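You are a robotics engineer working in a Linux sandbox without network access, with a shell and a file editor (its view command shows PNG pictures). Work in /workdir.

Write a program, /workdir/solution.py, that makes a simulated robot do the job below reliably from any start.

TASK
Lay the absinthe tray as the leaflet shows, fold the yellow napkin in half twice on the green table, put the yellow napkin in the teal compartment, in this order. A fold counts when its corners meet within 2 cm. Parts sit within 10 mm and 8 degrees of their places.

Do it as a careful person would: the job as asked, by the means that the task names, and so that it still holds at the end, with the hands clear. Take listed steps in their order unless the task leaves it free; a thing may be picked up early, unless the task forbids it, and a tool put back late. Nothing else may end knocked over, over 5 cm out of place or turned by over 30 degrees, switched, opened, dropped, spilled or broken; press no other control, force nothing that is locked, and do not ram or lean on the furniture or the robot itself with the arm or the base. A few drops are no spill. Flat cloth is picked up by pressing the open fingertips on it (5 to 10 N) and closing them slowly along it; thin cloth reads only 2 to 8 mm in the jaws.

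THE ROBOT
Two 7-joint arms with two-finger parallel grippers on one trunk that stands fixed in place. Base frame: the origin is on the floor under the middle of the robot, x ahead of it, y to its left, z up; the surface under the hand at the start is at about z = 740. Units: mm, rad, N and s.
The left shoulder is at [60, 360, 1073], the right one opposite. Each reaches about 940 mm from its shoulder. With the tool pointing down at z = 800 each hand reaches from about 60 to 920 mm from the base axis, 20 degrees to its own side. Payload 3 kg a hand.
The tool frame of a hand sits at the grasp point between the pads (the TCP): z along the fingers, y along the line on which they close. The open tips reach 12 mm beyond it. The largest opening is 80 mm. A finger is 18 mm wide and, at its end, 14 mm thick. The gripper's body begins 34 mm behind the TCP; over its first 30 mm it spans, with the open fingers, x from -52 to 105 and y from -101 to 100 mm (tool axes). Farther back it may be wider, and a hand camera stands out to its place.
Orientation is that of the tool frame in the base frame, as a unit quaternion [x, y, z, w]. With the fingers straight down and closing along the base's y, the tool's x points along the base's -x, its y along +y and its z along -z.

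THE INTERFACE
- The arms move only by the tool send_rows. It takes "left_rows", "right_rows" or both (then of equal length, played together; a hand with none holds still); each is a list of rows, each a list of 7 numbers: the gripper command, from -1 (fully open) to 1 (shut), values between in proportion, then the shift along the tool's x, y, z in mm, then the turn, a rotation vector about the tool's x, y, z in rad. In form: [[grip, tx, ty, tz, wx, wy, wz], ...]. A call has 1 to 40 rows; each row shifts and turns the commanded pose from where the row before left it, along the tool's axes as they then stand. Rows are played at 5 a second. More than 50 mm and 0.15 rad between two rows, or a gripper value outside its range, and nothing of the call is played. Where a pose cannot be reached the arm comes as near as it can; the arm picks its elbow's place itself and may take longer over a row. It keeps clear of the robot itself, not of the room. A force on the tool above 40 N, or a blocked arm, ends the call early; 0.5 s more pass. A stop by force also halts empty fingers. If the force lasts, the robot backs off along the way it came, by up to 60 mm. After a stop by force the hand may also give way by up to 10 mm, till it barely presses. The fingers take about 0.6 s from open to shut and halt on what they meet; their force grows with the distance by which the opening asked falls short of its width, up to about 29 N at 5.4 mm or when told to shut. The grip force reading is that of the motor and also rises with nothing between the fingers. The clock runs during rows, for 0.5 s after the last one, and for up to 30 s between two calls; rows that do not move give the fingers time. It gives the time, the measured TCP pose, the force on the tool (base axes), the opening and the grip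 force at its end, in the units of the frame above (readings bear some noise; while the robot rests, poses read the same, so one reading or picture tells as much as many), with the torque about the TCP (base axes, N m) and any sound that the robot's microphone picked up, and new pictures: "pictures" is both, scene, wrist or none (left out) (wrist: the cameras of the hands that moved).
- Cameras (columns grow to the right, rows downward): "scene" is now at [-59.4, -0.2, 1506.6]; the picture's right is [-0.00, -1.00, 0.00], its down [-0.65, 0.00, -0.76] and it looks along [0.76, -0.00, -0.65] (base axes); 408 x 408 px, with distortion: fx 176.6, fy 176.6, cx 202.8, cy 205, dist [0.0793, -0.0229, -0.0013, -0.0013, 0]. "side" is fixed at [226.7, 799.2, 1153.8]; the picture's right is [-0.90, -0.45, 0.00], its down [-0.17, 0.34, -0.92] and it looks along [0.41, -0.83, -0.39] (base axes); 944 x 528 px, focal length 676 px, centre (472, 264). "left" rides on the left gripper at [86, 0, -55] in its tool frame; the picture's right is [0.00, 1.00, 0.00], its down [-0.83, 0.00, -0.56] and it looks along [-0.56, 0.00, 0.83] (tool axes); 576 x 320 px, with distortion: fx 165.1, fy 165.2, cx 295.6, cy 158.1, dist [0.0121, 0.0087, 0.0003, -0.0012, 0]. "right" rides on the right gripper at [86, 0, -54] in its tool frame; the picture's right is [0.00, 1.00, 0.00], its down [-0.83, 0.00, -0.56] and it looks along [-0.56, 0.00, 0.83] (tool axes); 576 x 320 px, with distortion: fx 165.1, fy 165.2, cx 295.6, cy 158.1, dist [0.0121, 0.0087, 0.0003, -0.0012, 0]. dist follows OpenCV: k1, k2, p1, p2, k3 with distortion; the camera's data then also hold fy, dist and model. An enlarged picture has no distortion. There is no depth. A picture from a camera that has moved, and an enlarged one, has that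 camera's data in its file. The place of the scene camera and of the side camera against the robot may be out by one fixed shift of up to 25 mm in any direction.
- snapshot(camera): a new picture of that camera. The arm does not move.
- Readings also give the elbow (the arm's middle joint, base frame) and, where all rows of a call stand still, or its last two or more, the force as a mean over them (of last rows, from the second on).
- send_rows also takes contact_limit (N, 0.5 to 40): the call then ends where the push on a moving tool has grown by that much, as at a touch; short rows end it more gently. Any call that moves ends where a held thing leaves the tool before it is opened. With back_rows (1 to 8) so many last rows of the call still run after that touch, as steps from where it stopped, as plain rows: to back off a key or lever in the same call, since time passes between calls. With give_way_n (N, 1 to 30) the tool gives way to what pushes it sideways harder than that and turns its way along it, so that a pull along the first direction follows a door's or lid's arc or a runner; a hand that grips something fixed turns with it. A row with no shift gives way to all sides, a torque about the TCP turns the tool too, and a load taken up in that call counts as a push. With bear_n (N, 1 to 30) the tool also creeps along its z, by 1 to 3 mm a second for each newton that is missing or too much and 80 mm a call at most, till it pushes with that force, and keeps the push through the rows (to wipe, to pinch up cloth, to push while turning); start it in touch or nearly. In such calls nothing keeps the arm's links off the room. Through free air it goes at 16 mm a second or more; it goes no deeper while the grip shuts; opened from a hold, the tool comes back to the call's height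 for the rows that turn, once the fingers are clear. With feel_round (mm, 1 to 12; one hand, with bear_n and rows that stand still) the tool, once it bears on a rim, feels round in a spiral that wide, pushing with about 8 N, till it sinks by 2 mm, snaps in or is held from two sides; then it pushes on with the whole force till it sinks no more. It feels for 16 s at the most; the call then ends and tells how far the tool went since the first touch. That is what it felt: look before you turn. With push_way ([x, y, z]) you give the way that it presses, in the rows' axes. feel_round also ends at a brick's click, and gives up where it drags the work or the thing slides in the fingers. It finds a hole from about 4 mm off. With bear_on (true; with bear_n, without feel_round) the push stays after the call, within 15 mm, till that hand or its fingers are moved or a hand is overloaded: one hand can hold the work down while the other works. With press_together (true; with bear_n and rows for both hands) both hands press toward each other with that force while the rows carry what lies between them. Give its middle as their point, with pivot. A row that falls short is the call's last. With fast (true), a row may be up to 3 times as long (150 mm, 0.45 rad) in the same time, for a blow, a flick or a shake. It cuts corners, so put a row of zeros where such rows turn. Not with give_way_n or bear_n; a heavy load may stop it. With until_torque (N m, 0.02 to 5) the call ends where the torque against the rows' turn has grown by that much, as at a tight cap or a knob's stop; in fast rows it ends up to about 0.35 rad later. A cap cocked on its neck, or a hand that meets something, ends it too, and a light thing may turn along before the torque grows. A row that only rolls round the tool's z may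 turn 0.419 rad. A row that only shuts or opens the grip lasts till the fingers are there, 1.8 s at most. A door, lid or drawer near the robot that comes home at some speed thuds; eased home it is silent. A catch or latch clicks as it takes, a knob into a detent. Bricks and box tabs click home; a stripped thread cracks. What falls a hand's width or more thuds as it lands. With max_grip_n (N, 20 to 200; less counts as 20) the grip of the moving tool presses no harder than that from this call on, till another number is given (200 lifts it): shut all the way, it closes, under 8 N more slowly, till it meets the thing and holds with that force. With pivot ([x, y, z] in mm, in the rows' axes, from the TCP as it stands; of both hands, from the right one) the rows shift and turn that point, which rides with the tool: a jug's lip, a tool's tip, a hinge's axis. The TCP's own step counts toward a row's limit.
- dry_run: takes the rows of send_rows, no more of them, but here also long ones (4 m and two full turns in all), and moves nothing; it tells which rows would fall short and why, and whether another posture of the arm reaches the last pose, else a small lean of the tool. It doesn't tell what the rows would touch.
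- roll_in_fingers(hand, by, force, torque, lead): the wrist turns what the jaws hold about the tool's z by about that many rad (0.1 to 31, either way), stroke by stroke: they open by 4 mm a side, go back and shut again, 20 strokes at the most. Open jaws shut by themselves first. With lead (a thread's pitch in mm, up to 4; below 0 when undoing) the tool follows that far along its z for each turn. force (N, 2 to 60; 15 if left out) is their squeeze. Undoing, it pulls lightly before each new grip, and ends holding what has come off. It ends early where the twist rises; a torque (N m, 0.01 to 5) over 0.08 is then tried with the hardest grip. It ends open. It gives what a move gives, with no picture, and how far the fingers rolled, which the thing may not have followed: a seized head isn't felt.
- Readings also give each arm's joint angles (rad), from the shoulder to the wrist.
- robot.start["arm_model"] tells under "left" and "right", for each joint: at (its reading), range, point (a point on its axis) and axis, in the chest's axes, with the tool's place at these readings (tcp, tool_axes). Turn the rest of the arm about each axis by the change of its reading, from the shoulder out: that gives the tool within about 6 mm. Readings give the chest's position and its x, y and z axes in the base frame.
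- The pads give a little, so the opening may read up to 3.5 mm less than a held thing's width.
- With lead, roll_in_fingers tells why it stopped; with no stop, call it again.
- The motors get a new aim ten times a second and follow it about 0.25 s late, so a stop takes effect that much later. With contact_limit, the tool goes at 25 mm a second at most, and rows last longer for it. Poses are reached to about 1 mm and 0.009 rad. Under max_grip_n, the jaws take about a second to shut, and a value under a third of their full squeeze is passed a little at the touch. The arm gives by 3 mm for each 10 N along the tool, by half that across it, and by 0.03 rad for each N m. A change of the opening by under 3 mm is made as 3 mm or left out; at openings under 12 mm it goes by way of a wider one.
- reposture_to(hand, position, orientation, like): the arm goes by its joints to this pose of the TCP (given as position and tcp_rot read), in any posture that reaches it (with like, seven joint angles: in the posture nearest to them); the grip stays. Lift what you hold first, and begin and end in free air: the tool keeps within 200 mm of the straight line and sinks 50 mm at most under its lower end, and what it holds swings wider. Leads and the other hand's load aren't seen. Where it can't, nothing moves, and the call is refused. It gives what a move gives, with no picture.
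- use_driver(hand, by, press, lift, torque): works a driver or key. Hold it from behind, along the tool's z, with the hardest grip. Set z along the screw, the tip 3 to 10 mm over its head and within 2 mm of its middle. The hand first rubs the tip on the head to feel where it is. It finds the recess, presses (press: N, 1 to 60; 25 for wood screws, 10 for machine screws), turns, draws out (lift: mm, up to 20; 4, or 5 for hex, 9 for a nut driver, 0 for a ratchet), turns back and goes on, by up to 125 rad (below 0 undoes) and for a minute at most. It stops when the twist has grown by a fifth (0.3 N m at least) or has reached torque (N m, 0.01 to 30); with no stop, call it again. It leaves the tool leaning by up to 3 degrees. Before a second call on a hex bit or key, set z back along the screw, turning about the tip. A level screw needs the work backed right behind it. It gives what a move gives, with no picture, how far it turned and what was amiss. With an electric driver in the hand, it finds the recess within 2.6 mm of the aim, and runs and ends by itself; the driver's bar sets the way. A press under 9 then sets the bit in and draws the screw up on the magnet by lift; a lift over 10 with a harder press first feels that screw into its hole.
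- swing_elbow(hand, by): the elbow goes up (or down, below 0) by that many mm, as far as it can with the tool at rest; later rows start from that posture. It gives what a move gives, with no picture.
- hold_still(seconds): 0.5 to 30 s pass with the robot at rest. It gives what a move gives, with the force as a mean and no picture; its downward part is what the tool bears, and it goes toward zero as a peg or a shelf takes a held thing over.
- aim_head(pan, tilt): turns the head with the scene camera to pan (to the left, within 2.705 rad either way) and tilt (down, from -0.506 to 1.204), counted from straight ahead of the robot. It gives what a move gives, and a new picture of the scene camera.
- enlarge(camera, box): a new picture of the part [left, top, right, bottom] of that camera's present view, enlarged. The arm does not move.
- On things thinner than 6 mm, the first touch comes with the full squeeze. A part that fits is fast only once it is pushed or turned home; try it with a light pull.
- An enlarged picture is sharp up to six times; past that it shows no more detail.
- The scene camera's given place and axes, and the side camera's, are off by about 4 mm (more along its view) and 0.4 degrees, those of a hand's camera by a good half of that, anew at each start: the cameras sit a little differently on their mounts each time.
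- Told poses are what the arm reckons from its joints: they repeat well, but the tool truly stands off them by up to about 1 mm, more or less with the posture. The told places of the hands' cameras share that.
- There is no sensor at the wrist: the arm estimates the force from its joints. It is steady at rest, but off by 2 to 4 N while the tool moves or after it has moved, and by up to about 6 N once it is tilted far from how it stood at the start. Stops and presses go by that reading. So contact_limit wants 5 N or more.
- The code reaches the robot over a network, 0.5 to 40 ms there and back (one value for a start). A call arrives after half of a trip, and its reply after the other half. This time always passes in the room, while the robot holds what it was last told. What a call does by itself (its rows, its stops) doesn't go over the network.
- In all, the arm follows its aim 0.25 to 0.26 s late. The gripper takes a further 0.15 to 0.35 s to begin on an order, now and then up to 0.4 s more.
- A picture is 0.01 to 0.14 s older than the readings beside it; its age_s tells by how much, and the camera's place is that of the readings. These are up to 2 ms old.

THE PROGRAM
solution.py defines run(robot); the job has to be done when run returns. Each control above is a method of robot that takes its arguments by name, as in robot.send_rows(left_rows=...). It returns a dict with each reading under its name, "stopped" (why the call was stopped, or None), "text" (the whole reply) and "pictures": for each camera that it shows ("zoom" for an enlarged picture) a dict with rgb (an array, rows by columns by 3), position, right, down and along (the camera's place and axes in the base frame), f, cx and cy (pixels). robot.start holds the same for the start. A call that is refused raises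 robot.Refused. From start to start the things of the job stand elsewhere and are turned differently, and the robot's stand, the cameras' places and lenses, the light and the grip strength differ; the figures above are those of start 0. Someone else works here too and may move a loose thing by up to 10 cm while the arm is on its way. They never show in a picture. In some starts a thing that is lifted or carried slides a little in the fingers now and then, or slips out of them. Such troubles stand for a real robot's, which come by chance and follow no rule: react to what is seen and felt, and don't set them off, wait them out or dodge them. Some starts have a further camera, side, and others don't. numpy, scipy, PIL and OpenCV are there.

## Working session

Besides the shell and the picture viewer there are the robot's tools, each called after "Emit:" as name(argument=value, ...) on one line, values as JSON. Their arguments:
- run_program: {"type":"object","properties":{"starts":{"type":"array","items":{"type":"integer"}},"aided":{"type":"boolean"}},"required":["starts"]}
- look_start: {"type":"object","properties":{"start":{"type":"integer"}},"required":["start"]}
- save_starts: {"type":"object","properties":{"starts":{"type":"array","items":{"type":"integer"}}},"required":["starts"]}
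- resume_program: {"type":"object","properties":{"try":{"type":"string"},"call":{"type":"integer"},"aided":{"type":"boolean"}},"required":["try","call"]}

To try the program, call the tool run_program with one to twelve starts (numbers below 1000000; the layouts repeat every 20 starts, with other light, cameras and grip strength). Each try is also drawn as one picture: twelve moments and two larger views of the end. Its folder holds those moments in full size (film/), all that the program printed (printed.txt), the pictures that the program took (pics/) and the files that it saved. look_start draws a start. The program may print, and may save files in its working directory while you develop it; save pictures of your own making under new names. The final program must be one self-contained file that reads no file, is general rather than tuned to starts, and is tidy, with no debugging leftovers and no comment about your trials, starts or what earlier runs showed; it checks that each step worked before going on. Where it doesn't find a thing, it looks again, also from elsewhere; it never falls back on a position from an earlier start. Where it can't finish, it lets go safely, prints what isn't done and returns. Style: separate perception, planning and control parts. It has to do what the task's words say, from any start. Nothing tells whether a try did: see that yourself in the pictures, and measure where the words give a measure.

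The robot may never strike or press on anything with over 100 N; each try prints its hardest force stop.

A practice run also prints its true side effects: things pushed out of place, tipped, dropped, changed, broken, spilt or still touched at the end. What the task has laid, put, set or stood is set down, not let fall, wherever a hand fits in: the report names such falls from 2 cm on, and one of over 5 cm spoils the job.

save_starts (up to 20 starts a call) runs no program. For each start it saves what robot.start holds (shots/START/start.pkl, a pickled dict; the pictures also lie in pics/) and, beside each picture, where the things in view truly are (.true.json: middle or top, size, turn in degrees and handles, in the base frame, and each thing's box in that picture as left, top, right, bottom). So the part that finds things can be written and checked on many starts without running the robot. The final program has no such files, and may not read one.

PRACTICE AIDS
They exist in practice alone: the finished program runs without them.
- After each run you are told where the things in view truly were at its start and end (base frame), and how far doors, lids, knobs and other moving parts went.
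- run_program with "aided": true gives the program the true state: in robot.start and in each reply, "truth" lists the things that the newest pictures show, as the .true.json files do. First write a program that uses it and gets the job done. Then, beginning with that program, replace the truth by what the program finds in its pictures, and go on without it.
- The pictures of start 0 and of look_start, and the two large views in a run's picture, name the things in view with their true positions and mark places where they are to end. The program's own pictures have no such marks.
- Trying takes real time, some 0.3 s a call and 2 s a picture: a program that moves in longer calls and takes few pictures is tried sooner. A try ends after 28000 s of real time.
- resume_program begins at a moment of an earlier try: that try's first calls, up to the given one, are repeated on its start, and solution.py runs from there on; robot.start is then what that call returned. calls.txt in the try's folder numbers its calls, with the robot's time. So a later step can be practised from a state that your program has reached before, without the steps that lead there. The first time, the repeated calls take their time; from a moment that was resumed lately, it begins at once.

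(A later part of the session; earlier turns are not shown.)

Emit:
run_program(starts=[585,599], aided=true)

```text
start 585: the program ran to its end; ended at 156 s after 83 calls; force stops 0; side effects: none; picture: runs/073_start585/film.png
truly, at the start (base frame, mm): walnut serving tray middle [605.0, -377.0, 751.0], turned -17.0 degrees; corked water carafe middle [696.0, 284.0, 794.0], turned -79.0 degrees; green-rimmed saucer middle [504.0, 263.0, 749.0], turned -80.0 degrees; absinthe glass middle [518.0, 469.0, 803.0], turned -133.0 degrees; slotted spoon middle [601.0, 375.0, 760.0], turned 180.0 degrees; sugar cube middle [718.0, 182.0, 748.0], turned 168.0 degrees; yellow napkin middle [650.0, 3.0, 740.0], its own corners [[483.0, 149.0, 741.0], [504.0, -153.0, 741.0], [808.0, -137.0, 741.0], [786.0, 165.0, 741.0]], 100% lying open; green table top [770.0, 0.0, 740.0], turned -90.0 degrees; teal compartment top [586.0, -440.0, 746.0], turned -17.0 degrees; spoon rest middle [620.0, 375.0, 749.0], turned -90.0 degrees
truly, at the end (base frame, mm): walnut serving tray middle [605.0, -377.0, 751.0], turned -17.0 degrees; corked water carafe middle [696.0, 284.0, 794.0], turned -79.0 degrees; green-rimmed saucer middle [504.0, 263.0, 749.0], turned -80.0 degrees; absinthe glass middle [518.0, 469.0, 803.0], turned -133.0 degrees; slotted spoon middle [601.0, 375.0, 760.0], turned 180.0 degrees; sugar cube middle [718.0, 182.0, 748.0], turned 168.0 degrees; yellow napkin middle [509.0, -48.0, 750.0], its own corners [[479.0, 36.0, 741.0], [563.0, -23.0, 760.0], [548.0, -7.0, 751.0], [472.0, 19.0, 741.0]], 22% lying open; green table top [770.0, 0.0, 740.0], turned -90.0 degrees; teal compartment top [586.0, -440.0, 746.0], turned -17.0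 degrees; leaflet middle [938.0, -11.0, 873.0], turned -84.0 degrees
Looking again: the left hand fell short
EXC

start 599: the program ran to its end; ended at 156 s after 80 calls; force stops 0; side effects: none; picture: runs/073_start599/film.png
truly, at the start (base frame, mm): walnut serving tray middle [637.0, -381.0, 751.0], turned -22.0 degrees; corked water carafe middle [810.0, 212.0, 794.0], turned 175.0 degrees; green-rimmed saucer middle [526.0, 243.0, 749.0], turned -25.0 degrees; absinthe glass middle [634.0, 485.0, 803.0], turned 75.0 degrees; slotted spoon middle [543.0, 376.0, 760.0], turned 177.0 degrees; sugar cube middle [776.0, 412.0, 748.0], turned 60.0 degrees; yellow napkin middle [616.0, 4.0, 740.0], its own corners [[453.0, 154.0, 741.0], [466.0, -148.0, 741.0], [770.0, -141.0, 741.0], [756.0, 162.0, 741.0]], 100% lying open; green table top [770.0, 0.0, 740.0], turned -90.0 degrees; teal compartment top [612.0, -442.0, 746.0], turned -22.0 degrees; spoon rest middle [562.0, 375.0, 749.0], turned -93.0 degrees
truly, at the end (base frame, mm): walnut serving tray middle [637.0, -381.0, 751.0], turned -22.0 degrees; corked water carafe middle [810.0, 212.0, 794.0], turned 175.0 degrees; green-rimmed saucer middle [526.0, 243.0, 749.0], turned -25.0 degrees; absinthe glass middle [634.0, 485.0, 803.0], turned 75.0 degrees; slotted spoon middle [543.0, 376.0, 760.0], turned 177.0 degrees; sugar cube middle [776.0, 412.0, 748.0], turned 60.0 degrees; yellow napkin middle [510.0, -27.0, 746.0], its own corners [[479.0, 54.0, 741.0], [450.0, 0.0, 769.0], [447.0, -5.0, 766.0], [486.0, 35.0, 741.0]], 25% lying open; green table top [770.0, 0.0, 740.0], turned -90.0 degrees; teal compartment top [612.0, -442.0, 746.0], turned -22.0 degrees;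 leaflet middle [983.0, -56.0, 873.0], turned -81.0 degrees
Looking again: the left hand fell short
EXC
```

```bash
cd /workdir; for r in runs/073*; do grep -v " rec " $r/log.txt | cut -c1-220; ls $r/v | tail -n +9 | xargs; done; cat dev/pk.py
```

```text
VARIANT 32 #0
NAP sides err [[1.3,-2.9],[2.4,1.3],[-1.2,1.3],[-0.6,-3.6]] #19
LANE F 414.76 [539.8,-60.] cpu 0.1 #19
  STOP left None [-0.7,0.,-4.1] [635.6,133.6,779.5,-1.5,0.,0.] [0.2,0.7,0.1,1.9,-0.1,0.6,-1.1] [] #24
NAP pinch 2.30 2.30 #24
NAP strip 0.53 w 147.0 hang 31.3 [[309,80],[301,72],[3,72],[6,76]] #37
NAP clamp True 2.30 2.30 lean 32 F [1.,0.2,9.6] #48
  STOP left None [1.7,-1.6,-4.2] [555.8,46.4,1054.9,-1.6,-0.,0.] [-0.7,0.5,1.4,1.9,-0.6,1.2,-0.6] [] #49
  STOP right None [2.8,1.7,-4.7] [556.4,-61.2,1054.2,1.6,-0.,-0.] [0.3,0.1,0.2,2.,-0.,1.1,-1.] [] #49
LANE F 414.76 [504.8,-40.] cpu 0.3 #50
  STOP left None [44.9,29.2,0.1] [490.2,5.8,1053.4,-1.1,0.,0.] [-0.7,0.5,1.5,2.,-0.5,1.1,-0.1] ['left hand out of reach, approached as far as the arm can: row 8 (row 8: the arm would meet the other arm; short by 8.0 mm a
  STOP right None [12.2,10.5,0.8] [534.,-88.5,1053.4,2.1,-0.,-0.] [0.3,0.,0.2,2.1,-0.,1.,-1.6] ['left hand out of reach, approached as far as the arm can: row 8 (row 8: the arm would meet the other arm; short by 8.0 mm a
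PRINT Looking again: the left hand fell short #52
  STOP left stopped in row 40 (right hand): the force on the tool changed by as mu [0.3,0.4,104.4] [490.5,6.2,866.4,-1.1,0.,0.] [-0.4,0.7,1.1,2.1,-0.8,0.8,0.1] [] #53
  STOP right stopped in row 40 (right hand): the force on the tool changed by as mu [1.2,1.,104.7] [535.2,-87.5,866.7,2.1,0.,-0.] [0.3,0.3,0.2,2.2,-0.1,0.6,-1.5] [] #53
  STOP left None [-1.,0.,-36.5] [489.4,6.2,903.5,-1.1,0.,0.] [-0.4,0.6,1.1,2.1,-0.7,0.9,0.1] ['left hand out of reach, approached as far as the arm can: row 3 (row 3: the arm would meet the other arm; short by 14.0 mm an
  REFUSED reposture left [489.9,5.4,905.5,-1.1,0.,0.] #60
  STOP left None [-1.7,0.6,-3.7] [378.3,540.6,1046.3,0.,0.,0.] [-0.9,-0.6,0.3,2.7,0.2,1.,-0.7] [] #61
  see table 8 12 fit 0.92 err [-7.1,-0.,0.,0.] moved 8 #79
  see leaflet 8 12 fit 0.86 err [2.1,-1.2,0.,0.5] moved 1 #79
  see tray 8 12 fit 0.85 err [-0.7,-1.3,0.,-0.1] moved 1 #79
  see rest 8 12 fit 0.84 err [-0.4,-2.,0.,-0.1] moved 1 #79
  see saucer 8 12 fit 0.93 err [1.,-0.5,0.,0.] moved 1 #79
  see carafe 8 12 fit 0.57 err [0.,-1.2,0.,0.] moved 1 #79
  see spoon 8 12 fit 0.71 err [0.5,-1.3,0.,-0.8] moved 1 #79
  see cube 8 12 fit 0.60 err [-0.6,-1.3,0.,0.9] moved 1 #79
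  see glass 8 12 fit 0.38 err [0.8,-0.2,0.,-0.] moved 0 #79
Traceback (most recent call last):
  File "solution.py", line 1827, in run
    _run(robot if os.path.isdir('/tmp/fake') and os.getcwd().startswith('/tmp/fake') else Tape(robot))
    ~~~~^^^^^^^^^^^^^^^^^^^^^^^^^^^^^^^^^^^^^^^^^^^^^^^^^^^^^^^^^^^^^^^^^^^^^^^^^^^^^^^^^^^^^^^^^^^^^^
  File "solution.py", line 1698, in run
    worker.persist(*steps[0][1:])
    ~~~~~~~~~~~~~~^^^^^^^^^^^^^^^
  File "solution.py", line 1344, in persist
    if step():
       ~~~~^^
  File "solution.py", line 1608, in fold_second
    strip, width = self.eyes.strip('left')
                   ~~~~~~~~~~~~~~~^^^^^^^^
  File "solution.py", line 1730, in g
    t = time.process_time(); r = f(self, *a, **k); DEV.cpu = time.process_time() - t
                                 ~^^^^^^^^^^^^^^^
  File "solution.py", line 1730, in g
    t = time.process_time(); r = f(self, *a, **k); DEV.cpu = time.process_time() - t
                                 ~^^^^^^^^^^^^^^^
  File "solution.py", line 1730, in g
    t = time.process_time(); r = f(self, *a, **k); DEV.cpu = time.process_time() - t
                                 ~^^^^^^^^^^^^^^^
  File "solution.py", line 584, in strip
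    cuts = np.array([[f(outline[np.abs(outline[:, 0] - front - x) < 3, 1]) for f in (np.max, np.min)]
                      ~^^^^^^^^^^^^^^^^^^^^^^^^^^^^^^^^^^^^^^^^^^^^^^^^^^^
ValueError: zero-size array to reduction operation maximum which has no identity
 #83
PRINT EXC #83
008_flat.pkl 009_side.pkl 010_side.pkl 011_strip.pkl 012_film.pkl 013_film.pkl 014_film.pkl 015_film.pkl 016_film.pkl 017_film.pkl 018_film.pkl 019_film.pkl 020_survey.pkl 021_survey.pkl 022_survey.pkl 023_survey.pkl 024_film.pkl 025_survey.pkl 026_survey.pkl 027_film.pkl 028_survey.pkl 029_survey.pkl 030_strip.pkl
VARIANT 22 #0
NAP sides err [[-0.,-1.7],[2.6,0.2],[-0.8,1.3],[-2.3,-1.5]] #19
LANE F 413.27 [538.3,-60.] cpu 0.1 #19
  STOP right None [-0.8,-0.7,-4.4] [616.6,-122.7,779.2,1.6,-0.,-0.] [0.4,0.6,0.,2.,-0.1,0.5,-1.2] [] #24
NAP pinch 2.20 2.20 #24
NAP strip 0.83 w 149.0 hang 30.9 [[310,78],[301,71],[4,72],[7,76]] #35
NAP clamp True 3.80 2.90 lean 22 F [-1.3,0.1,4.4] #45
LANE F 413.27 [503.3,-40.] cpu 0.3 #47
  STOP left None [50.9,31.8,1.1] [493.5,10.1,1053.7,-1.1,-0.,0.] [-0.7,0.4,1.5,2.,-0.5,1.1,-0.1] ['left hand out of reach, approached as far as the arm can: row 7 (row 7: the arm would meet the other arm; short by 4.0 mm
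  STOP right None [14.1,15.2,1.8] [535.7,-85.5,1055.2,2.,-0.,-0.] [0.3,0.,0.2,2.1,-0.,1.,-1.5] ['left hand out of reach, approached as far as the arm can: row 7 (row 7: the arm would meet the other arm; short by 4.0 mm a
PRINT Looking again: the left hand fell short #49
  STOP left stopped in row 19 (right hand): the force on the tool changed by as mu [-1.7,0.,9.8] [491.8,10.1,771.8,-1.1,-0.,0.] [-0.2,0.8,0.8,2.1,-1.,0.7,0.2] [] #51
  STOP right stopped in row 19 (right hand): the force on the tool changed by as mu [-1.1,0.3,7.1] [534.6,-85.2,769.1,2.,0.,-0.] [0.4,0.6,0.1,2.2,-0.2,0.4,-1.4] [] #51
  STOP left None [-0.9,0.,-122.5] [491.,10.1,817.5,-1.1,-0.,0.] [-0.2,0.7,0.9,2.1,-0.9,0.7,0.1] ['left hand out of reach, approached as far as the arm can: row 3 (row 3: the arm would meet the other arm; short by 7.0 mm 
  see table 8 12 fit 0.86 err [-8.8,-0.,0.,0.] moved 4 #76
  see leaflet 8 12 fit 0.77 err [0.2,-0.6,0.,-0.2] moved 1 #76
  see tray 8 12 fit 0.80 err [-1.1,-1.5,0.,-0.2] moved 1 #76
  see rest 8 12 fit 0.85 err [-1.7,-1.8,0.,0.1] moved 0 #76
  see saucer 8 12 fit 0.91 err [-1.3,-0.5,0.,-0.] moved 0 #76
  see carafe 8 12 fit 0.63 err [-1.7,-0.6,0.,0.] moved 0 #76
  see spoon 8 12 fit 0.76 err [-0.7,-0.8,0.,-0.6] moved 0 #76
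  see cube 8 12 fit 0.51 err [-1.9,-1.1,0.,-0.9] moved 0 #76
  see glass 8 12 fit 0.47 err [-1.2,-1.9,0.,-0.] moved 0 #76
Traceback (most recent call last):
  File "solution.py", line 1827, in run
    _run(robot if os.path.isdir('/tmp/fake') and os.getcwd().startswith('/tmp/fake') else Tape(robot))
    ~~~~^^^^^^^^^^^^^^^^^^^^^^^^^^^^^^^^^^^^^^^^^^^^^^^^^^^^^^^^^^^^^^^^^^^^^^^^^^^^^^^^^^^^^^^^^^^^^^
  File "solution.py", line 1698, in run
    worker.persist(*steps[0][1:])
    ~~~~~~~~~~~~~~^^^^^^^^^^^^^^^
  File "solution.py", line 1344, in persist
    if step():
       ~~~~^^
  File "solution.py", line 1608, in fold_second
    strip, width = self.eyes.strip('left')
                   ~~~~~~~~~~~~~~~^^^^^^^^
  File "solution.py", line 1730, in g
    t = time.process_time(); r = f(self, *a, **k); DEV.cpu = time.process_time() - t
                                 ~^^^^^^^^^^^^^^^
  File "solution.py", line 1730, in g
    t = time.process_time(); r = f(self, *a, **k); DEV.cpu = time.process_time() - t
                                 ~^^^^^^^^^^^^^^^
  File "solution.py", line 1730, in g
    t = time.process_time(); r = f(self, *a, **k); DEV.cpu = time.process_time() - t
                                 ~^^^^^^^^^^^^^^^
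  File "solution.py", line 584, in strip
    cuts = np.array([[f(outline[np.abs(outline[:, 0] - front - x) < 3, 1]) for f in (np.max, np.min)]
                      ~^^^^^^^^^^^^^^^^^^^^^^^^^^^^^^^^^^^^^^^^^^^^^^^^^^^
ValueError: zero-size array to reduction operation maximum which has no identity
 #80
PRINT EXC #80
008_flat.pkl 009_side.pkl 010_side.pkl 011_strip.pkl 012_film.pkl 013_film.pkl 014_film.pkl 015_film.pkl 016_film.pkl 017_film.pkl 018_film.pkl 019_film.pkl 020_survey.pkl 021_survey.pkl 022_survey.pkl 023_survey.pkl 024_film.pkl 025_survey.pkl 026_survey.pkl 027_film.pkl 028_survey.pkl 029_survey.pkl 030_strip.pkl
import pickle,glob,cv2,numpy as np
def load(f):
    d=pickle.load(open(f,'rb')); d['pic']['rgb']=cv2.imdecode(d['pic']['rgb'],1); d['file']=f; return d
def sheet(ims,cols=3,w=None,out='/tmp/m.png',labels=None):
    ims=[np.ascontiguousarray(i if i.ndim==3 else np.dstack([i]*3)).astype('u1') for i in ims]
    if w: ims=[cv2.resize(i,(w,int(i.shape[0]*w/i.shape[1])),interpolation=cv2.INTER_AREA if w<i.shape[1] else cv2.INTER_CUBIC) for i in ims]
    H=max(i.shape[0] for i in ims); W=max(i.shape[1] for i in ims); rows=-(-len(ims)//cols); S=np.zeros((H*rows,W*cols,3),'u1')
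    for k,i in enumerate(ims):
        if labels: i=i.copy(); cv2.putText(i,str(labels[k]),(3,13),0,.42,(255,0,255),1)
        S[k//cols*H:k//cols*H+i.shape[0],k%cols*W:k%cols*W+i.shape[1]]=i
    cv2.imwrite(out,S[...,::-1])
if __name__=='__main__':
    import sys
    fs=[f for p in sys.argv[3:] for f in sorted(glob.glob(p))]
    sheet([load(f)['pic']['rgb'] for f in fs],int(sys.argv[1]),int(sys.argv[2]),labels=[f.split('start')[-1].replace('/v/',' ')[:-4] for f in fs])
```

```bash
cd /workdir; wc -l src/*; cat src/0_head* src/1_geometry* src/3b*
```

```text
   60 src/0_head.py
   98 src/1_geometry.py
  481 src/2_perception.py
  370 src/3_planning.py
  156 src/3b_cloth_planning.py
  110 src/4_control.py
  230 src/5_task.py
  197 src/6_cloth.py
 1702 total
"""Lay the absinthe tray, fold the napkin twice and put it in the teal compartment.

Units are mm and rad. A pose is [x, y, z, yaw, pitch, roll] of a tool in the base frame, with
all angles zero for fingers down and the camera toward the robot. A frame is [x, y, z, yaw] of
an upright thing, taken at the middle of its foot.
"""
import itertools
import math
from collections import namedtuple

import cv2
import numpy as np
from scipy import ndimage, optimize
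from scipy.spatial.transform import Rotation

# ======================================================================== the things

HANDS = ('left', 'right')
SIDE = {'left': 1, 'right': -1}
OTHER = {'left': 'right', 'right': 'left'}
UP = np.array([0.0, 0.0, 1.0])
DEG = math.pi / 180

TABLE = 740.0
NAPKIN_SIDE = 300.0
PARTS = ('carafe', 'saucer', 'glass', 'spoon', 'cube')  # in the leaflet's order
HEIGHT = {'carafe': 108, 'saucer': 18, 'glass': 127, 'spoon': 4, 'cube': 16, 'rest': 18}
SYMMETRY = {'carafe': 24, 'saucer': 24, 'glass': 24, 'spoon': 1, 'cube': 4}

# In the tray's frame y points to the end with the rings; in the spoon's, x points to its tip.
SMALL_RING = (61.4, 103.8, 6.0)
LARGE_RING = (-39.5, 103.8, 6.0)
COMPARTMENT = (0.0, -66.0, 6.0)
BLADE_MIDDLE = 25.3
PLACES = {'carafe': SMALL_RING, 'saucer': LARGE_RING, 'glass': (*LARGE_RING[:2], 11),
          'spoon': (LARGE_RING[0] - BLADE_MIDDLE, LARGE_RING[1], 138), 'cube': (*LARGE_RING[:2], 140)}
SUPPORT = {'carafe': 'tray', 'saucer': 'tray', 'glass': 'saucer', 'spoon': 'glass', 'cube': 'spoon'}

# Upright prisms that enclose each thing: x, y, half length, half width, rounding, top.
SOLIDS = {
    'table': [(350, 0, 350, 2000, 0, 0)],
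    'carafe': [(0, 0, 0, 0, 27, 80), (0, 0, 0, 0, 17, 108)],
    'saucer': [(0, 0, 0, 0, 55, 18)],
    'glass': [(0, 0, 0, 0, 37, 127)],
    'spoon': [(-42, 0, 33, 5, 1, 4), (33, 0, 27, 4, 16, 4)],
    'cube': [(0, 0, 8, 8, 0, 16)],
    'rest': [(0, 0, 120, 25, 0, 18)],
    'tray': [(0, 0, 107, 172, 0, 6), (104.5, 0, 3, 172, 0, 22), (-104.5, 0, 3, 172, 0, 22),
             (0, 169.5, 107, 3, 0, 22), (0, -169.5, 107, 3, 0, 22), (0, 38, 107, 4, 0, 22)],
    'leaflet': [(100 + s / 2, 0, 100 - s / 2, 212, 0, 1.75 * (s + 25)) for s in range(0, 150, 25)],
}


class Trouble(Exception):
    """A step went wrong in a way that another look and another try may mend."""


class Unfinished(Exception):
    """A step could not be done."""


# ======================================================================== geometry

def unit(vector):
    return np.asarray(vector, float) / np.linalg.norm(vector)


def heading(angle):
    return np.array([math.cos(angle), math.sin(angle), 0.0])


def bearing(vector):
    return math.atan2(vector[1], vector[0])


def wrap(angle, period=2 * math.pi):
    return (angle + period / 2) % period - period / 2


def distance(a, b):
    """Distance as seen from above."""
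    return math.hypot(a[0] - b[0], a[1] - b[1])


def pose_at(point, yaw=0.0, pitch=0.0, roll=0.0):
    return np.array([*point[:3], yaw, pitch, roll], float)


def shifted(pose, by):
    moved = np.array(pose, float)
    moved[..., :3] += by
    return moved


def placed(frame, local):
    """Points, frames or poses given in a thing's frame, in the base frame."""
    local = np.asarray(local, float)
    cos, sin = math.cos(frame[3]), math.sin(frame[3])
    world = local.copy()
    world[..., 0] = cos * local[..., 0] - sin * local[..., 1]
    world[..., 1] = sin * local[..., 0] + cos * local[..., 1]
    world[..., :4] += np.asarray(frame)[:min(4, local.shape[-1])]
    return world


def seen_from(frame, world):
    """The inverse of placed."""
    local = np.array(world, float)
    local[..., :3] -= frame[:3]
    return placed((0, 0, 0, -frame[3]), local)


def tool_axes(poses):
    """Rotation matrices of poses. Pitch leans the hand to its camera, roll to its +y side."""
    angles = np.asarray(poses)[..., 3:6]
    turns = Rotation.from_euler('ZYX', angles.reshape(-1, 3) * [1, -1, 1] + [0, math.pi, 0])
    return turns.as_matrix().reshape(angles.shape[:-1] + (3, 3))


def shoulder(hand):
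    return np.array([60.0, 360.0 * SIDE[hand], 1073.0])


def wrist_twist(hand, poses):
    """How far the last joint stands from the middle of its range."""
    arm = poses[..., :3] - shoulder(hand)
    return poses[..., 3] - np.arctan2(arm[..., 1], arm[..., 0]) + SIDE[hand] * math.pi / 4


def wound(hand, poses):
    """The same poses, with whole turns added so that the yaw lies in the wrist's range."""
    poses = np.array(poses, float)
    twist = wrist_twist(hand, poses)
    poses[..., 3] += wrap(twist) - twist
    return poses


def divided(poses, counts):
    """The points of a broken line after its first, with each leg cut into so many steps."""
    return np.concatenate([np.linspace(a, b, n + 1)[1:]
                           for a, b, n in zip(poses, poses[1:], counts)])


def step_counts(poses, step, turn):
    legs = np.diff(poses, axis=0)
    need = np.maximum(np.linalg.norm(legs[:, :3], axis=1) / step,
                      np.abs(legs[:, 3:6]).sum(axis=1) / turn)
    return np.maximum(1, np.ceil(need)).astype(int)


def ring(radius, z, count):
    angles = np.linspace(0, 2 * math.pi, count, endpoint=False)
    return np.stack([radius * np.cos(angles), radius * np.sin(angles), np.full(count, z)], axis=1)


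def lattice(*ranges):
    return np.array(list(itertools.product(*ranges)), float)


FIRST_BIAS = {'left': 1, 'right': 2}
LEANS = [32, 27, 22, 19, 16]
TUNE = dict(overhang=26, inset=18, short=0, lean=0, low=5)


def pair_paths(frames, holds):
    """Both hands ride as one body: the paths of poses in its frame along a list of frames."""
    paths = {}
    for hand, hold in holds.items():
        path = np.array([placed(frame, hold) for frame in frames])
        path[:, 3] += wound(hand, path[0])[3] - path[0, 3]
        paths[hand] = list(path)
    return paths


class ClothPlanner:
    """Where the hands go for each fold, and for taking the folded napkin to the tray.

    A fold is made by pinching the crease at both ends, lifting it till both halves hang, and
    laying them down again. The two creases lie at 45 degrees to the table's front edge, so
    that the loose corners end up pointing to that edge, where they can be taken together.
    """

    FIRST_WAY, SECOND_WAY = -90 * DEG, 45 * DEG
    FIRST_LAYING = [(-180, 0, 172, 0), (-180, 0, 150, 0), (-120, 0, 97, 0), (0, 0, 6, 0)]
    SECOND_LAYING = [(-30, 0, 300, 0), (-30, 0, 280, 0), (30, 0, 227, 0), (170, 0, 130, 0)]
    TURNING_OVER = [(125, 0, 135, 0), (80, 0, 112, 0), (50, 0, 70, 0)]
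    TRAY_LAYING = [(-185, 0, 230), (-185, 0, 190), (-140, 0, 150), (-50, 0, 60), (0, 0, 8)]
    HANGING = np.array([(x * width, y, z) for z, width in ((60, 70), (100, 108), (150, 60), (205, 0))
                        for x in (-1, 0, 1) for y in (-20, 20)], float)

    def __init__(self, planner):
        self.planner, self.scene = planner, planner.scene

    def hand_cost(self, paths, opening):
        cost = 0
        for hand, path in paths.items():
            path = np.array([path[0], *path])
            path = divided(path, step_counts(path, 30, 1))
            cost += (strain(hand, path) + self.planner.crowding(hand, path, opening, ('table',))).max()
        return cost

    def cloth_cost(self, points, skip=('table',)):
        return sum(8 * (max(0, 35 - gap.min()) / 35) ** 2 for gap in self.planner.gaps(points, skip))

    @staticmethod
    def side_pinches(corners):
        """The frame of the first crease, and the hands on its ends."""
        near_left, near_right, far_right, far_left = corners
        way = bearing(far_left - near_left + far_right - near_right)
        frame = np.array([*corners.mean(axis=0)[:2], TABLE + 13, way])
        holds = {}
        for hand, middle in zip(HANDS, ((near_left + far_left) / 2, (near_right + far_right) / 2)):
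            x, y, _ = seen_from(frame, middle)
            holds[hand] = pose_at((x - FIRST_BIAS[hand], y - 20 * SIDE[hand], 0), -SIDE[hand] * math.pi / 2)
        return frame, holds

    def room_making(self, corners):
        """How far to the left the flat napkin has to slide for both hands to fit over its sides."""
        frame, holds = self.side_pinches(corners)
        slides = np.arange(-150, 151, 30)
        costs = [self.hand_cost(pair_paths([placed(frame, (0, slide, 0, 0))], holds), 60)
                 + self.cloth_cost(corners + [0, slide, 2]) * (slide != 0)
                 + 2 * (slide != 0) + abs(slide) / 100 for slide in slides]
        if min(costs) >= IMPOSSIBLE:
            raise Unfinished('there is no room to take the napkin')
        return slides[np.argmin(costs)]

    def lane(self, xs, way, laying, holds, postures, cost_of):
        """The frame in which a laying keeps best off the things on either side."""
        options = []
        for end in lattice(self.scene['table'][0] + xs, range(-200, 201, 20), (TABLE + 13,), (way,)):
            options.append((cost_of(end) + abs(end[1] + 40) / 100, end))
        bound, best = IMPOSSIBLE, None
        for cost, end in sorted(options, key=lambda option: option[0]):
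            if cost < bound:
                paths = pair_paths(placed(end, laying), holds)
                cost += self.hand_cost(paths, 30) + sum(
                    self.planner.linkages[hand].rehearsal(angles, [pose, *paths[hand]])
                    for hand, (pose, angles) in postures.items())
                if cost < bound:
                    bound, best = cost, end
        if best is None:
            raise Unfinished('there is no room to fold the napkin')
        return best

    def first_lane(self, holds, postures):
        def cost_of(end):
            clamps = {hand: [pose_at((self.scene['table'][0], end[1] + 57 + 58 * side, TABLE + 15),
                                     -side * math.pi / 2)] for hand, side in SIDE.items()}
            return (self.hand_cost(clamps, 80)
                    + self.cloth_cost(placed(end, lattice(range(-200, 26, 25), range(-155, 156, 31), (-8,)))))
        xs = np.array([NAPKIN_SIDE / 2 + 1 - TUNE['overhang']])
        return self.lane(xs, self.FIRST_WAY, self.FIRST_LAYING, holds, postures, cost_of)

    def second_lane(self, holds, postures):
        def cost_of(end):
            closed = placed(end, (152, -76, 0))
            clamp = pose_at((self.scene['table'][0], closed[1], TABLE + 15), math.pi / 2, 0, 0.4)
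            return (self.pusher(pose_at(closed))[0] + self.hand_cost({'right': [clamp]}, 44)
                    + (end[0] - self.scene['table'][0]) / 80
                    + self.cloth_cost(placed(end, lattice(range(-40, 186, 25), (-85, 85), (-10,)))))
        laying = [*self.SECOND_LAYING, *self.TURNING_OVER, (20, 0, 5, 0)]
        return self.lane(np.arange(90, 211, 40), self.SECOND_WAY, laying, holds, postures, cost_of)

    def pusher(self, pose):
        """The cost of pushing the folded napkin toward the robot, and the hand to do it."""
        path = [placed(pose[:4], (x, 0, 0, 0, 0, 0)) for x in (15, -90)]
        return min((self.hand_cost({hand: wound(hand, path)}, 44) + 2 * (hand == 'left'), hand)
                   for hand in HANDS)

    def edge_clamp(self, hand, tip, lean):
        """Paths that bring one finger under the corners that overhang the table, and shut on them."""
        front, side, wide = self.scene['table'][0], SIDE[hand], 80
        overhang, deep = front - tip[0], min(28, wide * math.sin(lean) - 9)
        out = max(8, overhang + 2 - deep * math.tan(lean))

        def lower_tip(before, z, opening):
            pose = pinch_pose((front - before, tip[1], TABLE + z), 12,
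                              -side * math.pi / 2, 0, -side * lean)
            return np.append(shifted(pose, side * tool_axes(pose)[:, 1] * max(opening, 4) / 2), opening)

        under = lower_tip(max(out, overhang + 10), -deep, wide)
        above = shifted(under, (30, 0, 160))
        above[5] /= 2
        closing = [lower_tip(out, -deep, wide), lower_tip(max(6, out - 8), -0.35 * deep, wide),
                   lower_tip(8, 1, wide - 10), lower_tip(6, 6, 16), lower_tip(6, 6, 0)]
        return [above, shifted(under, UP * 50), under], closing

    @staticmethod
    def peeling(clamp, height):
        """From the clamp up and over the table, till the napkin hangs."""
        return [shifted([*clamp[:5], clamp[5] * lean], by) for by, lean in (
            ((3, 0, 30), 1), ((40, 0, 110), 0.55), ((110, 0, 200), 0.15), ((150, 0, height), 0))]

    def tray_laying(self, skew):
        """The right hand's path along the best diagonal of the compartment."""
        tray, linkage, options = self.scene['tray'], self.planner.linkages['right'], []
        for way in tray[3] + spins(4) + math.pi / 4:
            end = np.array([*placed(tray, COMPARTMENT) + 52 * heading(way) + UP * 14, way])
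            path = np.array([within_reach('right', placed(end, (*point, -math.pi / 2 - skew, 0, 0)))
                             for point in self.TRAY_LAYING])
            path[:, 3] = np.unwrap(path[:, 3])
            cloth = self.planner.hand_points('right', path[:2] * [1, 1, 1, 1, 0, 0], self.HANGING)
            lying = placed(end, lattice((-52,), (-106, 106), (20, 60)))
            cost = (self.hand_cost({'right': [*path, shifted(path[-1], UP * 60)]}, 50)
                    + 3 * self.cloth_cost(np.vstack([*cloth[:, 1:], lying]), ('table', 'tray'))
                    + linkage.rehearsal(linkage.natural(path[0]), path)
                    + 5 * np.abs(path[:, 4:]).max())
            options.append((cost, list(path)))
        cost, path = min(options, key=lambda option: option[0])
        if cost >= IMPOSSIBLE:
            raise Trouble('no way to lay the napkin in the compartment')
        return path
```

```bash
cd /workdir; cat src/4_control* src/6_cloth*
```

```text
# ======================================================================== control

class Arms:
    """Turns paths into rows. A path is a list of poses, each with or without a jaw opening."""

    def __init__(self, robot):
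        self.robot = robot
        self.reading = robot.start
        self.asked = {hand: self.opening(hand) for hand in HANDS}
        self.linkages = {hand: Linkage(hand, robot.start) for hand in HANDS}

    def pose(self, hand):
        turn = Rotation.from_quat(self.reading[hand + '_tcp_rot']) * Rotation.from_euler('y', math.pi)
        angles = turn.as_euler('ZYX') * [1, -1, -1]
        return wound(hand, [*self.reading[hand + '_position'], *angles])

    def opening(self, hand):
        return self.reading[hand + '_opening']

    def holds(self, hand):
        return self.asked[hand] < 1 and self.opening(hand) > 0.5

    def angles(self, hand):
        return np.array(self.reading[hand + '_joint angles'])

    def play(self, paths, step=45, turn=0.14, jaw_step=80, rest=0, **options):
        """Plays the paths of one or both hands in step; returns why they were stopped, or None."""
        lines = {}
        for hand, path in paths.items():
            line = [np.append(self.pose(hand), self.asked[hand])]
            for pose in path:
                line.append(np.append(pose, line[-1][6])[:7])
            lines[hand] = np.array(line)
        counts = np.max([np.maximum(step_counts(line, step, turn),
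                                    np.ceil(np.abs(np.diff(line[:, 6])) / jaw_step).astype(int))
                         for line in lines.values()], axis=0)
        rows = {hand: self.rows(np.vstack([line[0], divided(line, counts), *[line[-1]] * rest]))
                for hand, line in lines.items()}
        for first in range(0, counts.sum() + rest, 40):
            chunk = {hand + '_rows': rows[hand][first:first + 40] for hand in rows}
            self.reading = self.robot.send_rows(**chunk, **options)
            for hand in rows:
                self.asked[hand] = 40 * (1 - chunk[hand + '_rows'][-1][0])
            if self.reading['stopped']:
                return self.reading['stopped']
        return None

    @staticmethod
    def rows(line):
        axes = tool_axes(line)
        shifts = np.einsum('kji,kj->ki', axes[:-1], np.diff(line[:, :3], axis=0))
        turns = Rotation.from_matrix(np.einsum('kji,kjl->kil', axes[:-1], axes[1:])).as_rotvec()
        return np.column_stack([np.clip(1 - line[1:, 6] / 40, -1, 1), shifts, turns]).tolist()

    def move(self, paths, slack=5, **options):
        """As play, for moves that have to arrive."""
        stopped = self.play(paths, **options)
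        if stopped:
            self.wait(paths, 5)  # fingers that have lost their hold shut meanwhile
            raise Trouble(stopped)
        for hand, path in paths.items():
            if np.linalg.norm(self.pose(hand)[:3] - path[-1][:3]) > slack:
                raise Trouble(f'the {hand} hand fell short')

    def nudge(self, shifts, **options):
        return self.play({hand: [shifted(self.pose(hand), by)] for hand, by in shifts.items()},
                         **options)

    def jaws(self, hands, opening, jaw_step=80, rest=2, **options):
        """Opens or shuts the fingers in place; a first touch may end a call, so it is repeated."""
        for _ in range(3):
            if not self.play({hand: [np.append(self.pose(hand), opening)] for hand in hands},
                             jaw_step=jaw_step, rest=rest, **options):
                break

    def wait(self, hands, rows, **options):
        self.nudge({hand: np.zeros(3) for hand in hands}, rest=rows - 1, **options)

    def press(self, hand, force, touch):
        """Presses down with a force, which the arm's give of about 2 N per mm tells best."""
        start = self.pose(hand)[2]
        depth = start - touch + 0.8
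        self.nudge({hand: -UP * depth}, step=3, rest=2)
        given = depth - (start - self.pose(hand)[2])
        self.nudge({hand: -UP * (force / 2 - given)}, rest=2)

    def reposture(self, hand, pose, like):
        try:
            self.reading = self.robot.reposture_to(
                hand=hand, position=pose[:3].tolist(), like=like.tolist(),
                orientation=Rotation.from_matrix(tool_axes(pose)).as_quat().tolist())
        except self.robot.Refused:
            return False
        return True

    def unwind(self, hand, stride=0.3):
        """Long moves wind an arm toward the ends of its joints; this takes the twist out."""
        pose, reached, linkage = self.pose(hand), self.angles(hand), self.linkages[hand]
        for posture in linkage.unwinding(reached, *linkage.forward(reached)[:2]):
            if np.abs(posture - reached).max() > stride:
                reached = posture
                if not self.reposture(hand, pose, posture):
                    break

    def can_follow(self, hand, path):
        line = np.array([np.append(self.pose(hand), 80), *path])
        reply = self.robot.dry_run(**{hand + '_rows': self.rows(line)})
        return 'fall short' not in reply['text']


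class NapkinFolder:
    """Folds the napkin twice and takes it to the tray."""

    def __init__(self, worker):
        self.worker, self.arms, self.eyes = worker, worker.arms, worker.eyes
        self.scene, self.planner = worker.scene, ClothPlanner(worker.planner)

    def look_at_napkin(self, hand, yaw, height):
        self.worker.look_from_above(hand, self.eyes.napkin.mean(axis=0), yaw, height)

    def holds(self, way):
        """The frame midway between the hands, and their poses in it."""
        poses = {hand: self.arms.pose(hand) for hand in HANDS}
        frame = np.array([*(poses['left'] + poses['right'])[:3] / 2, way])
        return frame, {hand: seen_from(frame, pose) for hand, pose in poses.items()}

    def postures(self):
        return {hand: (self.arms.pose(hand), self.arms.angles(hand)) for hand in HANDS}

    def carry(self, frames, holds, **options):
        self.arms.move(pair_paths(frames, holds), slack=12, **options)

    def let_go(self):
        self.arms.jaws(HANDS, 30, jaw_step=15, rest=0)
        self.arms.nudge({hand: UP * 60 for hand in HANDS})
        self.arms.nudge({hand: UP * 120 for hand in HANDS})

    def check_pinches(self, least):
        """Lets the cloth down again unless each hand has enough of it."""
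        if any(self.arms.opening(hand) < thickness for hand, thickness in least.items()):
            self.arms.nudge({hand: UP * (TABLE + 18 - self.arms.pose(hand)[2]) for hand in HANDS},
                            step=10)
            self.let_go()
            return False
        return True

    def slide_flat(self, corners, slide):
        """Draws the flat napkin sideways under the open fingertips."""
        arms, hand = self.arms, 'left' if slide > 0 else 'right'
        frame, holds = self.planner.side_pinches(corners)
        pose = wound(hand, placed(frame, holds[hand]))
        self.worker.park(OTHER[hand])
        self.worker.travel(hand, shifted(pose, UP * 50), 80)
        arms.move({hand: [shifted(pose, UP * 6)]}, step=25, rest=2)
        arms.press(hand, 5, TABLE + 13.5)
        arms.nudge({hand: slide * heading(frame[3] + math.pi / 2)}, step=8, bear_n=5)
        arms.nudge({hand: UP * 80}, step=20)
        self.eyes.napkin = corners + [0, slide, 0]

    def fold_first(self):
        arms = self.arms
        self.look_at_napkin('left', 0, 380)
        corners = self.eyes.flat_napkin('left')
        slide = self.planner.room_making(corners)
        if slide:
            self.slide_flat(corners, slide)
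            return False
        frame, holds = self.planner.side_pinches(corners)
        for hand, path in pair_paths([shifted(frame, UP * 190)], holds).items():
            self.worker.travel(hand, path[0], 60)
        frame, holds = self.planner.side_pinches(self.eyes.napkin_sides())
        laying = placed(self.planner.first_lane(holds, self.postures()), self.planner.FIRST_LAYING)
        self.carry([shifted(frame, UP * 50), shifted(frame, UP * 4)], holds, step=30)
        arms.wait(HANDS, 6, bear_n=7)
        arms.jaws(HANDS, 0, jaw_step=4, rest=0, bear_n=7)
        arms.wait(HANDS, 3)
        frame, holds = self.holds(frame[3])
        arms.nudge({hand: UP * 30 for hand in HANDS}, step=15)
        if not self.check_pinches({'left': 0.5, 'right': 0.5}):
            return False
        hanging = shifted(frame, UP * 172)
        self.carry([hanging], holds, step=15)
        self.carry([(hanging + laying[0]) / 2, laying[0]], holds, step=20, turn=0.08, rest=3)
        self.carry(laying[1:], holds, step=48)
        self.let_go()
        self.eyes.napkin = placed(laying[-1], lattice((-130, 20), (-150, 150), (-18,)))
        return True

    def clamp(self, tips, thinnest):
        """Takes what overhangs the table's edge, each hand at its tip; False if it is missed."""
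        arms = self.arms
        for lean in np.array(LEANS) * DEG:
            clamps = {hand: self.planner.edge_clamp(hand, tip, lean) for hand, tip in tips.items()}
            if all(arms.can_follow(hand, shifted(approach + closing, (-5, 0, 0)))
                   for hand, (approach, closing) in clamps.items()):
                break
        else:
            raise Trouble('the napkin cannot be reached at the edge of the table')
        approach, closing = ({hand: clamp[part] for hand, clamp in clamps.items()} for part in (0, 1))
        arms.move(approach, step=25)
        arms.play(closing, step=4, jaw_step=6)
        arms.play({hand: path[-1:] for hand, path in closing.items()}, step=4, jaw_step=6, rest=4)
        if all(arms.opening(hand) > thinnest for hand in tips):
            return True
        arms.play({hand: closing[hand][::-1] + approach[hand][::-1] for hand in tips},
                  step=10, jaw_step=10)
        return False

    def fold_second(self):
        arms, planner = self.arms, self.planner
        self.look_at_napkin('left', 0, 330)
        strip, width = self.eyes.strip('left')
        tips = {hand: placed(strip, (0, side * (width / 2 - TUNE['inset']), 0)) for hand, side in SIDE.items()}
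        for hand, side in SIDE.items():
            self.worker.travel(hand, pose_at((strip[0] + 60, tips[hand][1] + 25 * side, TABLE + 170),
                                             -side * math.pi / 2), 80)
        if not self.clamp(tips, 1.0):
            return False
        arms.move({hand: planner.peeling(arms.pose(hand), 300) for hand in HANDS}, step=15, rest=2, slack=15)
        frame, holds = self.holds(0)
        end = planner.second_lane(holds, self.postures())
        laying = placed(end, planner.SECOND_LAYING)
        self.carry(laying[:1], holds, step=20, turn=0.07, rest=3)
        self.carry(laying[1:], holds, step=20)
        end = self.eyes.strip_end(end)
        self.carry(placed(end, planner.TURNING_OVER), holds, step=15)
        end = self.eyes.strip_end(end)
        flap = self.scene['table'][0] - strip[0] - 6 + TUNE['short']
        self.carry(placed(end, [(flap + 8, 0, 30, 0), (flap, 0, TUNE['low'], 0)]), holds, step=10)
        arms.jaws(HANDS, 70, jaw_step=15, rest=2)
        arms.nudge({hand: UP * 60 for hand in HANDS}, step=15)
        arms.nudge({hand: UP * 120 for hand in HANDS})
        self.eyes.napkin = placed(end, lattice((0, 150), (-75, 75), (-10,)))
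        return True

    def push_to_edge(self, loose, closed):
        """Slides the folded napkin, by its closed corner, till the loose corners overhang."""
        arms, aim = self.arms, self.scene['table'][0] - 36
        if loose[0] < aim + 6:
            return loose
        back = unit(closed - loose)
        pose = pose_at((*closed[:2], TABLE + 13.5), bearing(back))
        _, hand = self.planner.pusher(pose)
        self.worker.park(OTHER[hand])
        self.worker.travel(hand, shifted(pose, 8 * back + UP * 50), 44)
        arms.move({hand: [shifted(pose, 8 * back + UP * 8)]}, step=25)
        arms.move({hand: [shifted(pose, 8 * back)]}, step=4)
        offset = loose - self.eyes.loose_tips(loose)[0]
        pose = shifted(pose, -13 * back)
        for most in (300, 25, 10):
            missing = min(most, (loose[0] - aim) / back[0])
            if missing < 3:
                break
            pose, loose = shifted(pose, -missing * back), loose - missing * back
            arms.move({hand: [pose]}, step=8)
            seen = self.eyes.loose_tips(loose)[0] + offset
            if distance(seen, loose) < 40:
                loose = seen
        arms.move({hand: [shifted(pose, 15 * back), shifted(pose, 15 * back + UP * 100)]}, step=20)
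        self.eyes.napkin = np.array([loose, pose[:3]])
        return loose

    def take_corners(self, loose):
        """Takes all four loose corners at the table's edge; False if they are missed."""
        lookout = pose_at((self.scene['table'][0] + 25, loose[1], TABLE + 150), math.pi / 2)
        self.worker.park('left')
        self.worker.travel('right', lookout, 80)
        tip = self.eyes.overhang('right', loose * [1, 1, 0] + UP * (TABLE + 1))
        return tip[0] < self.scene['table'][0] - 25 and self.clamp({'right': tip}, 2.5)

    def stow(self):
        arms = self.arms
        self.look_at_napkin('right', 0, 300)
        loose, closed = self.eyes.folded_napkin('right')
        path = self.planner.tray_laying(bearing(closed - loose))
        if not self.take_corners(self.push_to_edge(loose, closed)):
            return False
        arms.move({'right': self.planner.peeling(arms.pose('right'), 250)}, step=15, rest=2, slack=15)
        self.worker.travel('right', path[0], load=self.planner.HANGING, step=25)
        arms.wait(['right'], 3)
        if not arms.holds('right'):
            raise Trouble('the napkin has slipped from the fingers')
        arms.move({'right': path[1:]}, step=15, slack=10)
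        arms.play({'right': [np.append(path[-1], 76)]}, rest=4)
        arms.play({'right': [shifted(path[-1], UP * 60)]}, step=10)
        self.worker.look_from_above('right', placed(self.scene['tray'], COMPARTMENT), 0, 320)
        if not self.eyes.napkin_in_tray('right'):
            raise Unfinished('the napkin is not seen lying within the compartment')
        return True


def run(robot):
    worker = Worker(robot)
    layer, folder = TrayLayer(worker), NapkinFolder(worker)
    steps = [('laying the tray', layer.lay_next, 40),
             ('the first fold', folder.fold_first, 6),
             ('the second fold', folder.fold_second, 4),
             ('putting the napkin in the teal compartment', folder.stow, 4)]
    try:
        worker.survey()
        while steps:
            worker.persist(*steps[0][1:])
            steps.pop(0)
    except (Unfinished, robot.Refused) as reason:
        print(f"Not done: {', '.join(step[0] for step in steps)} ({reason})")
    worker.let_go_safely()
```

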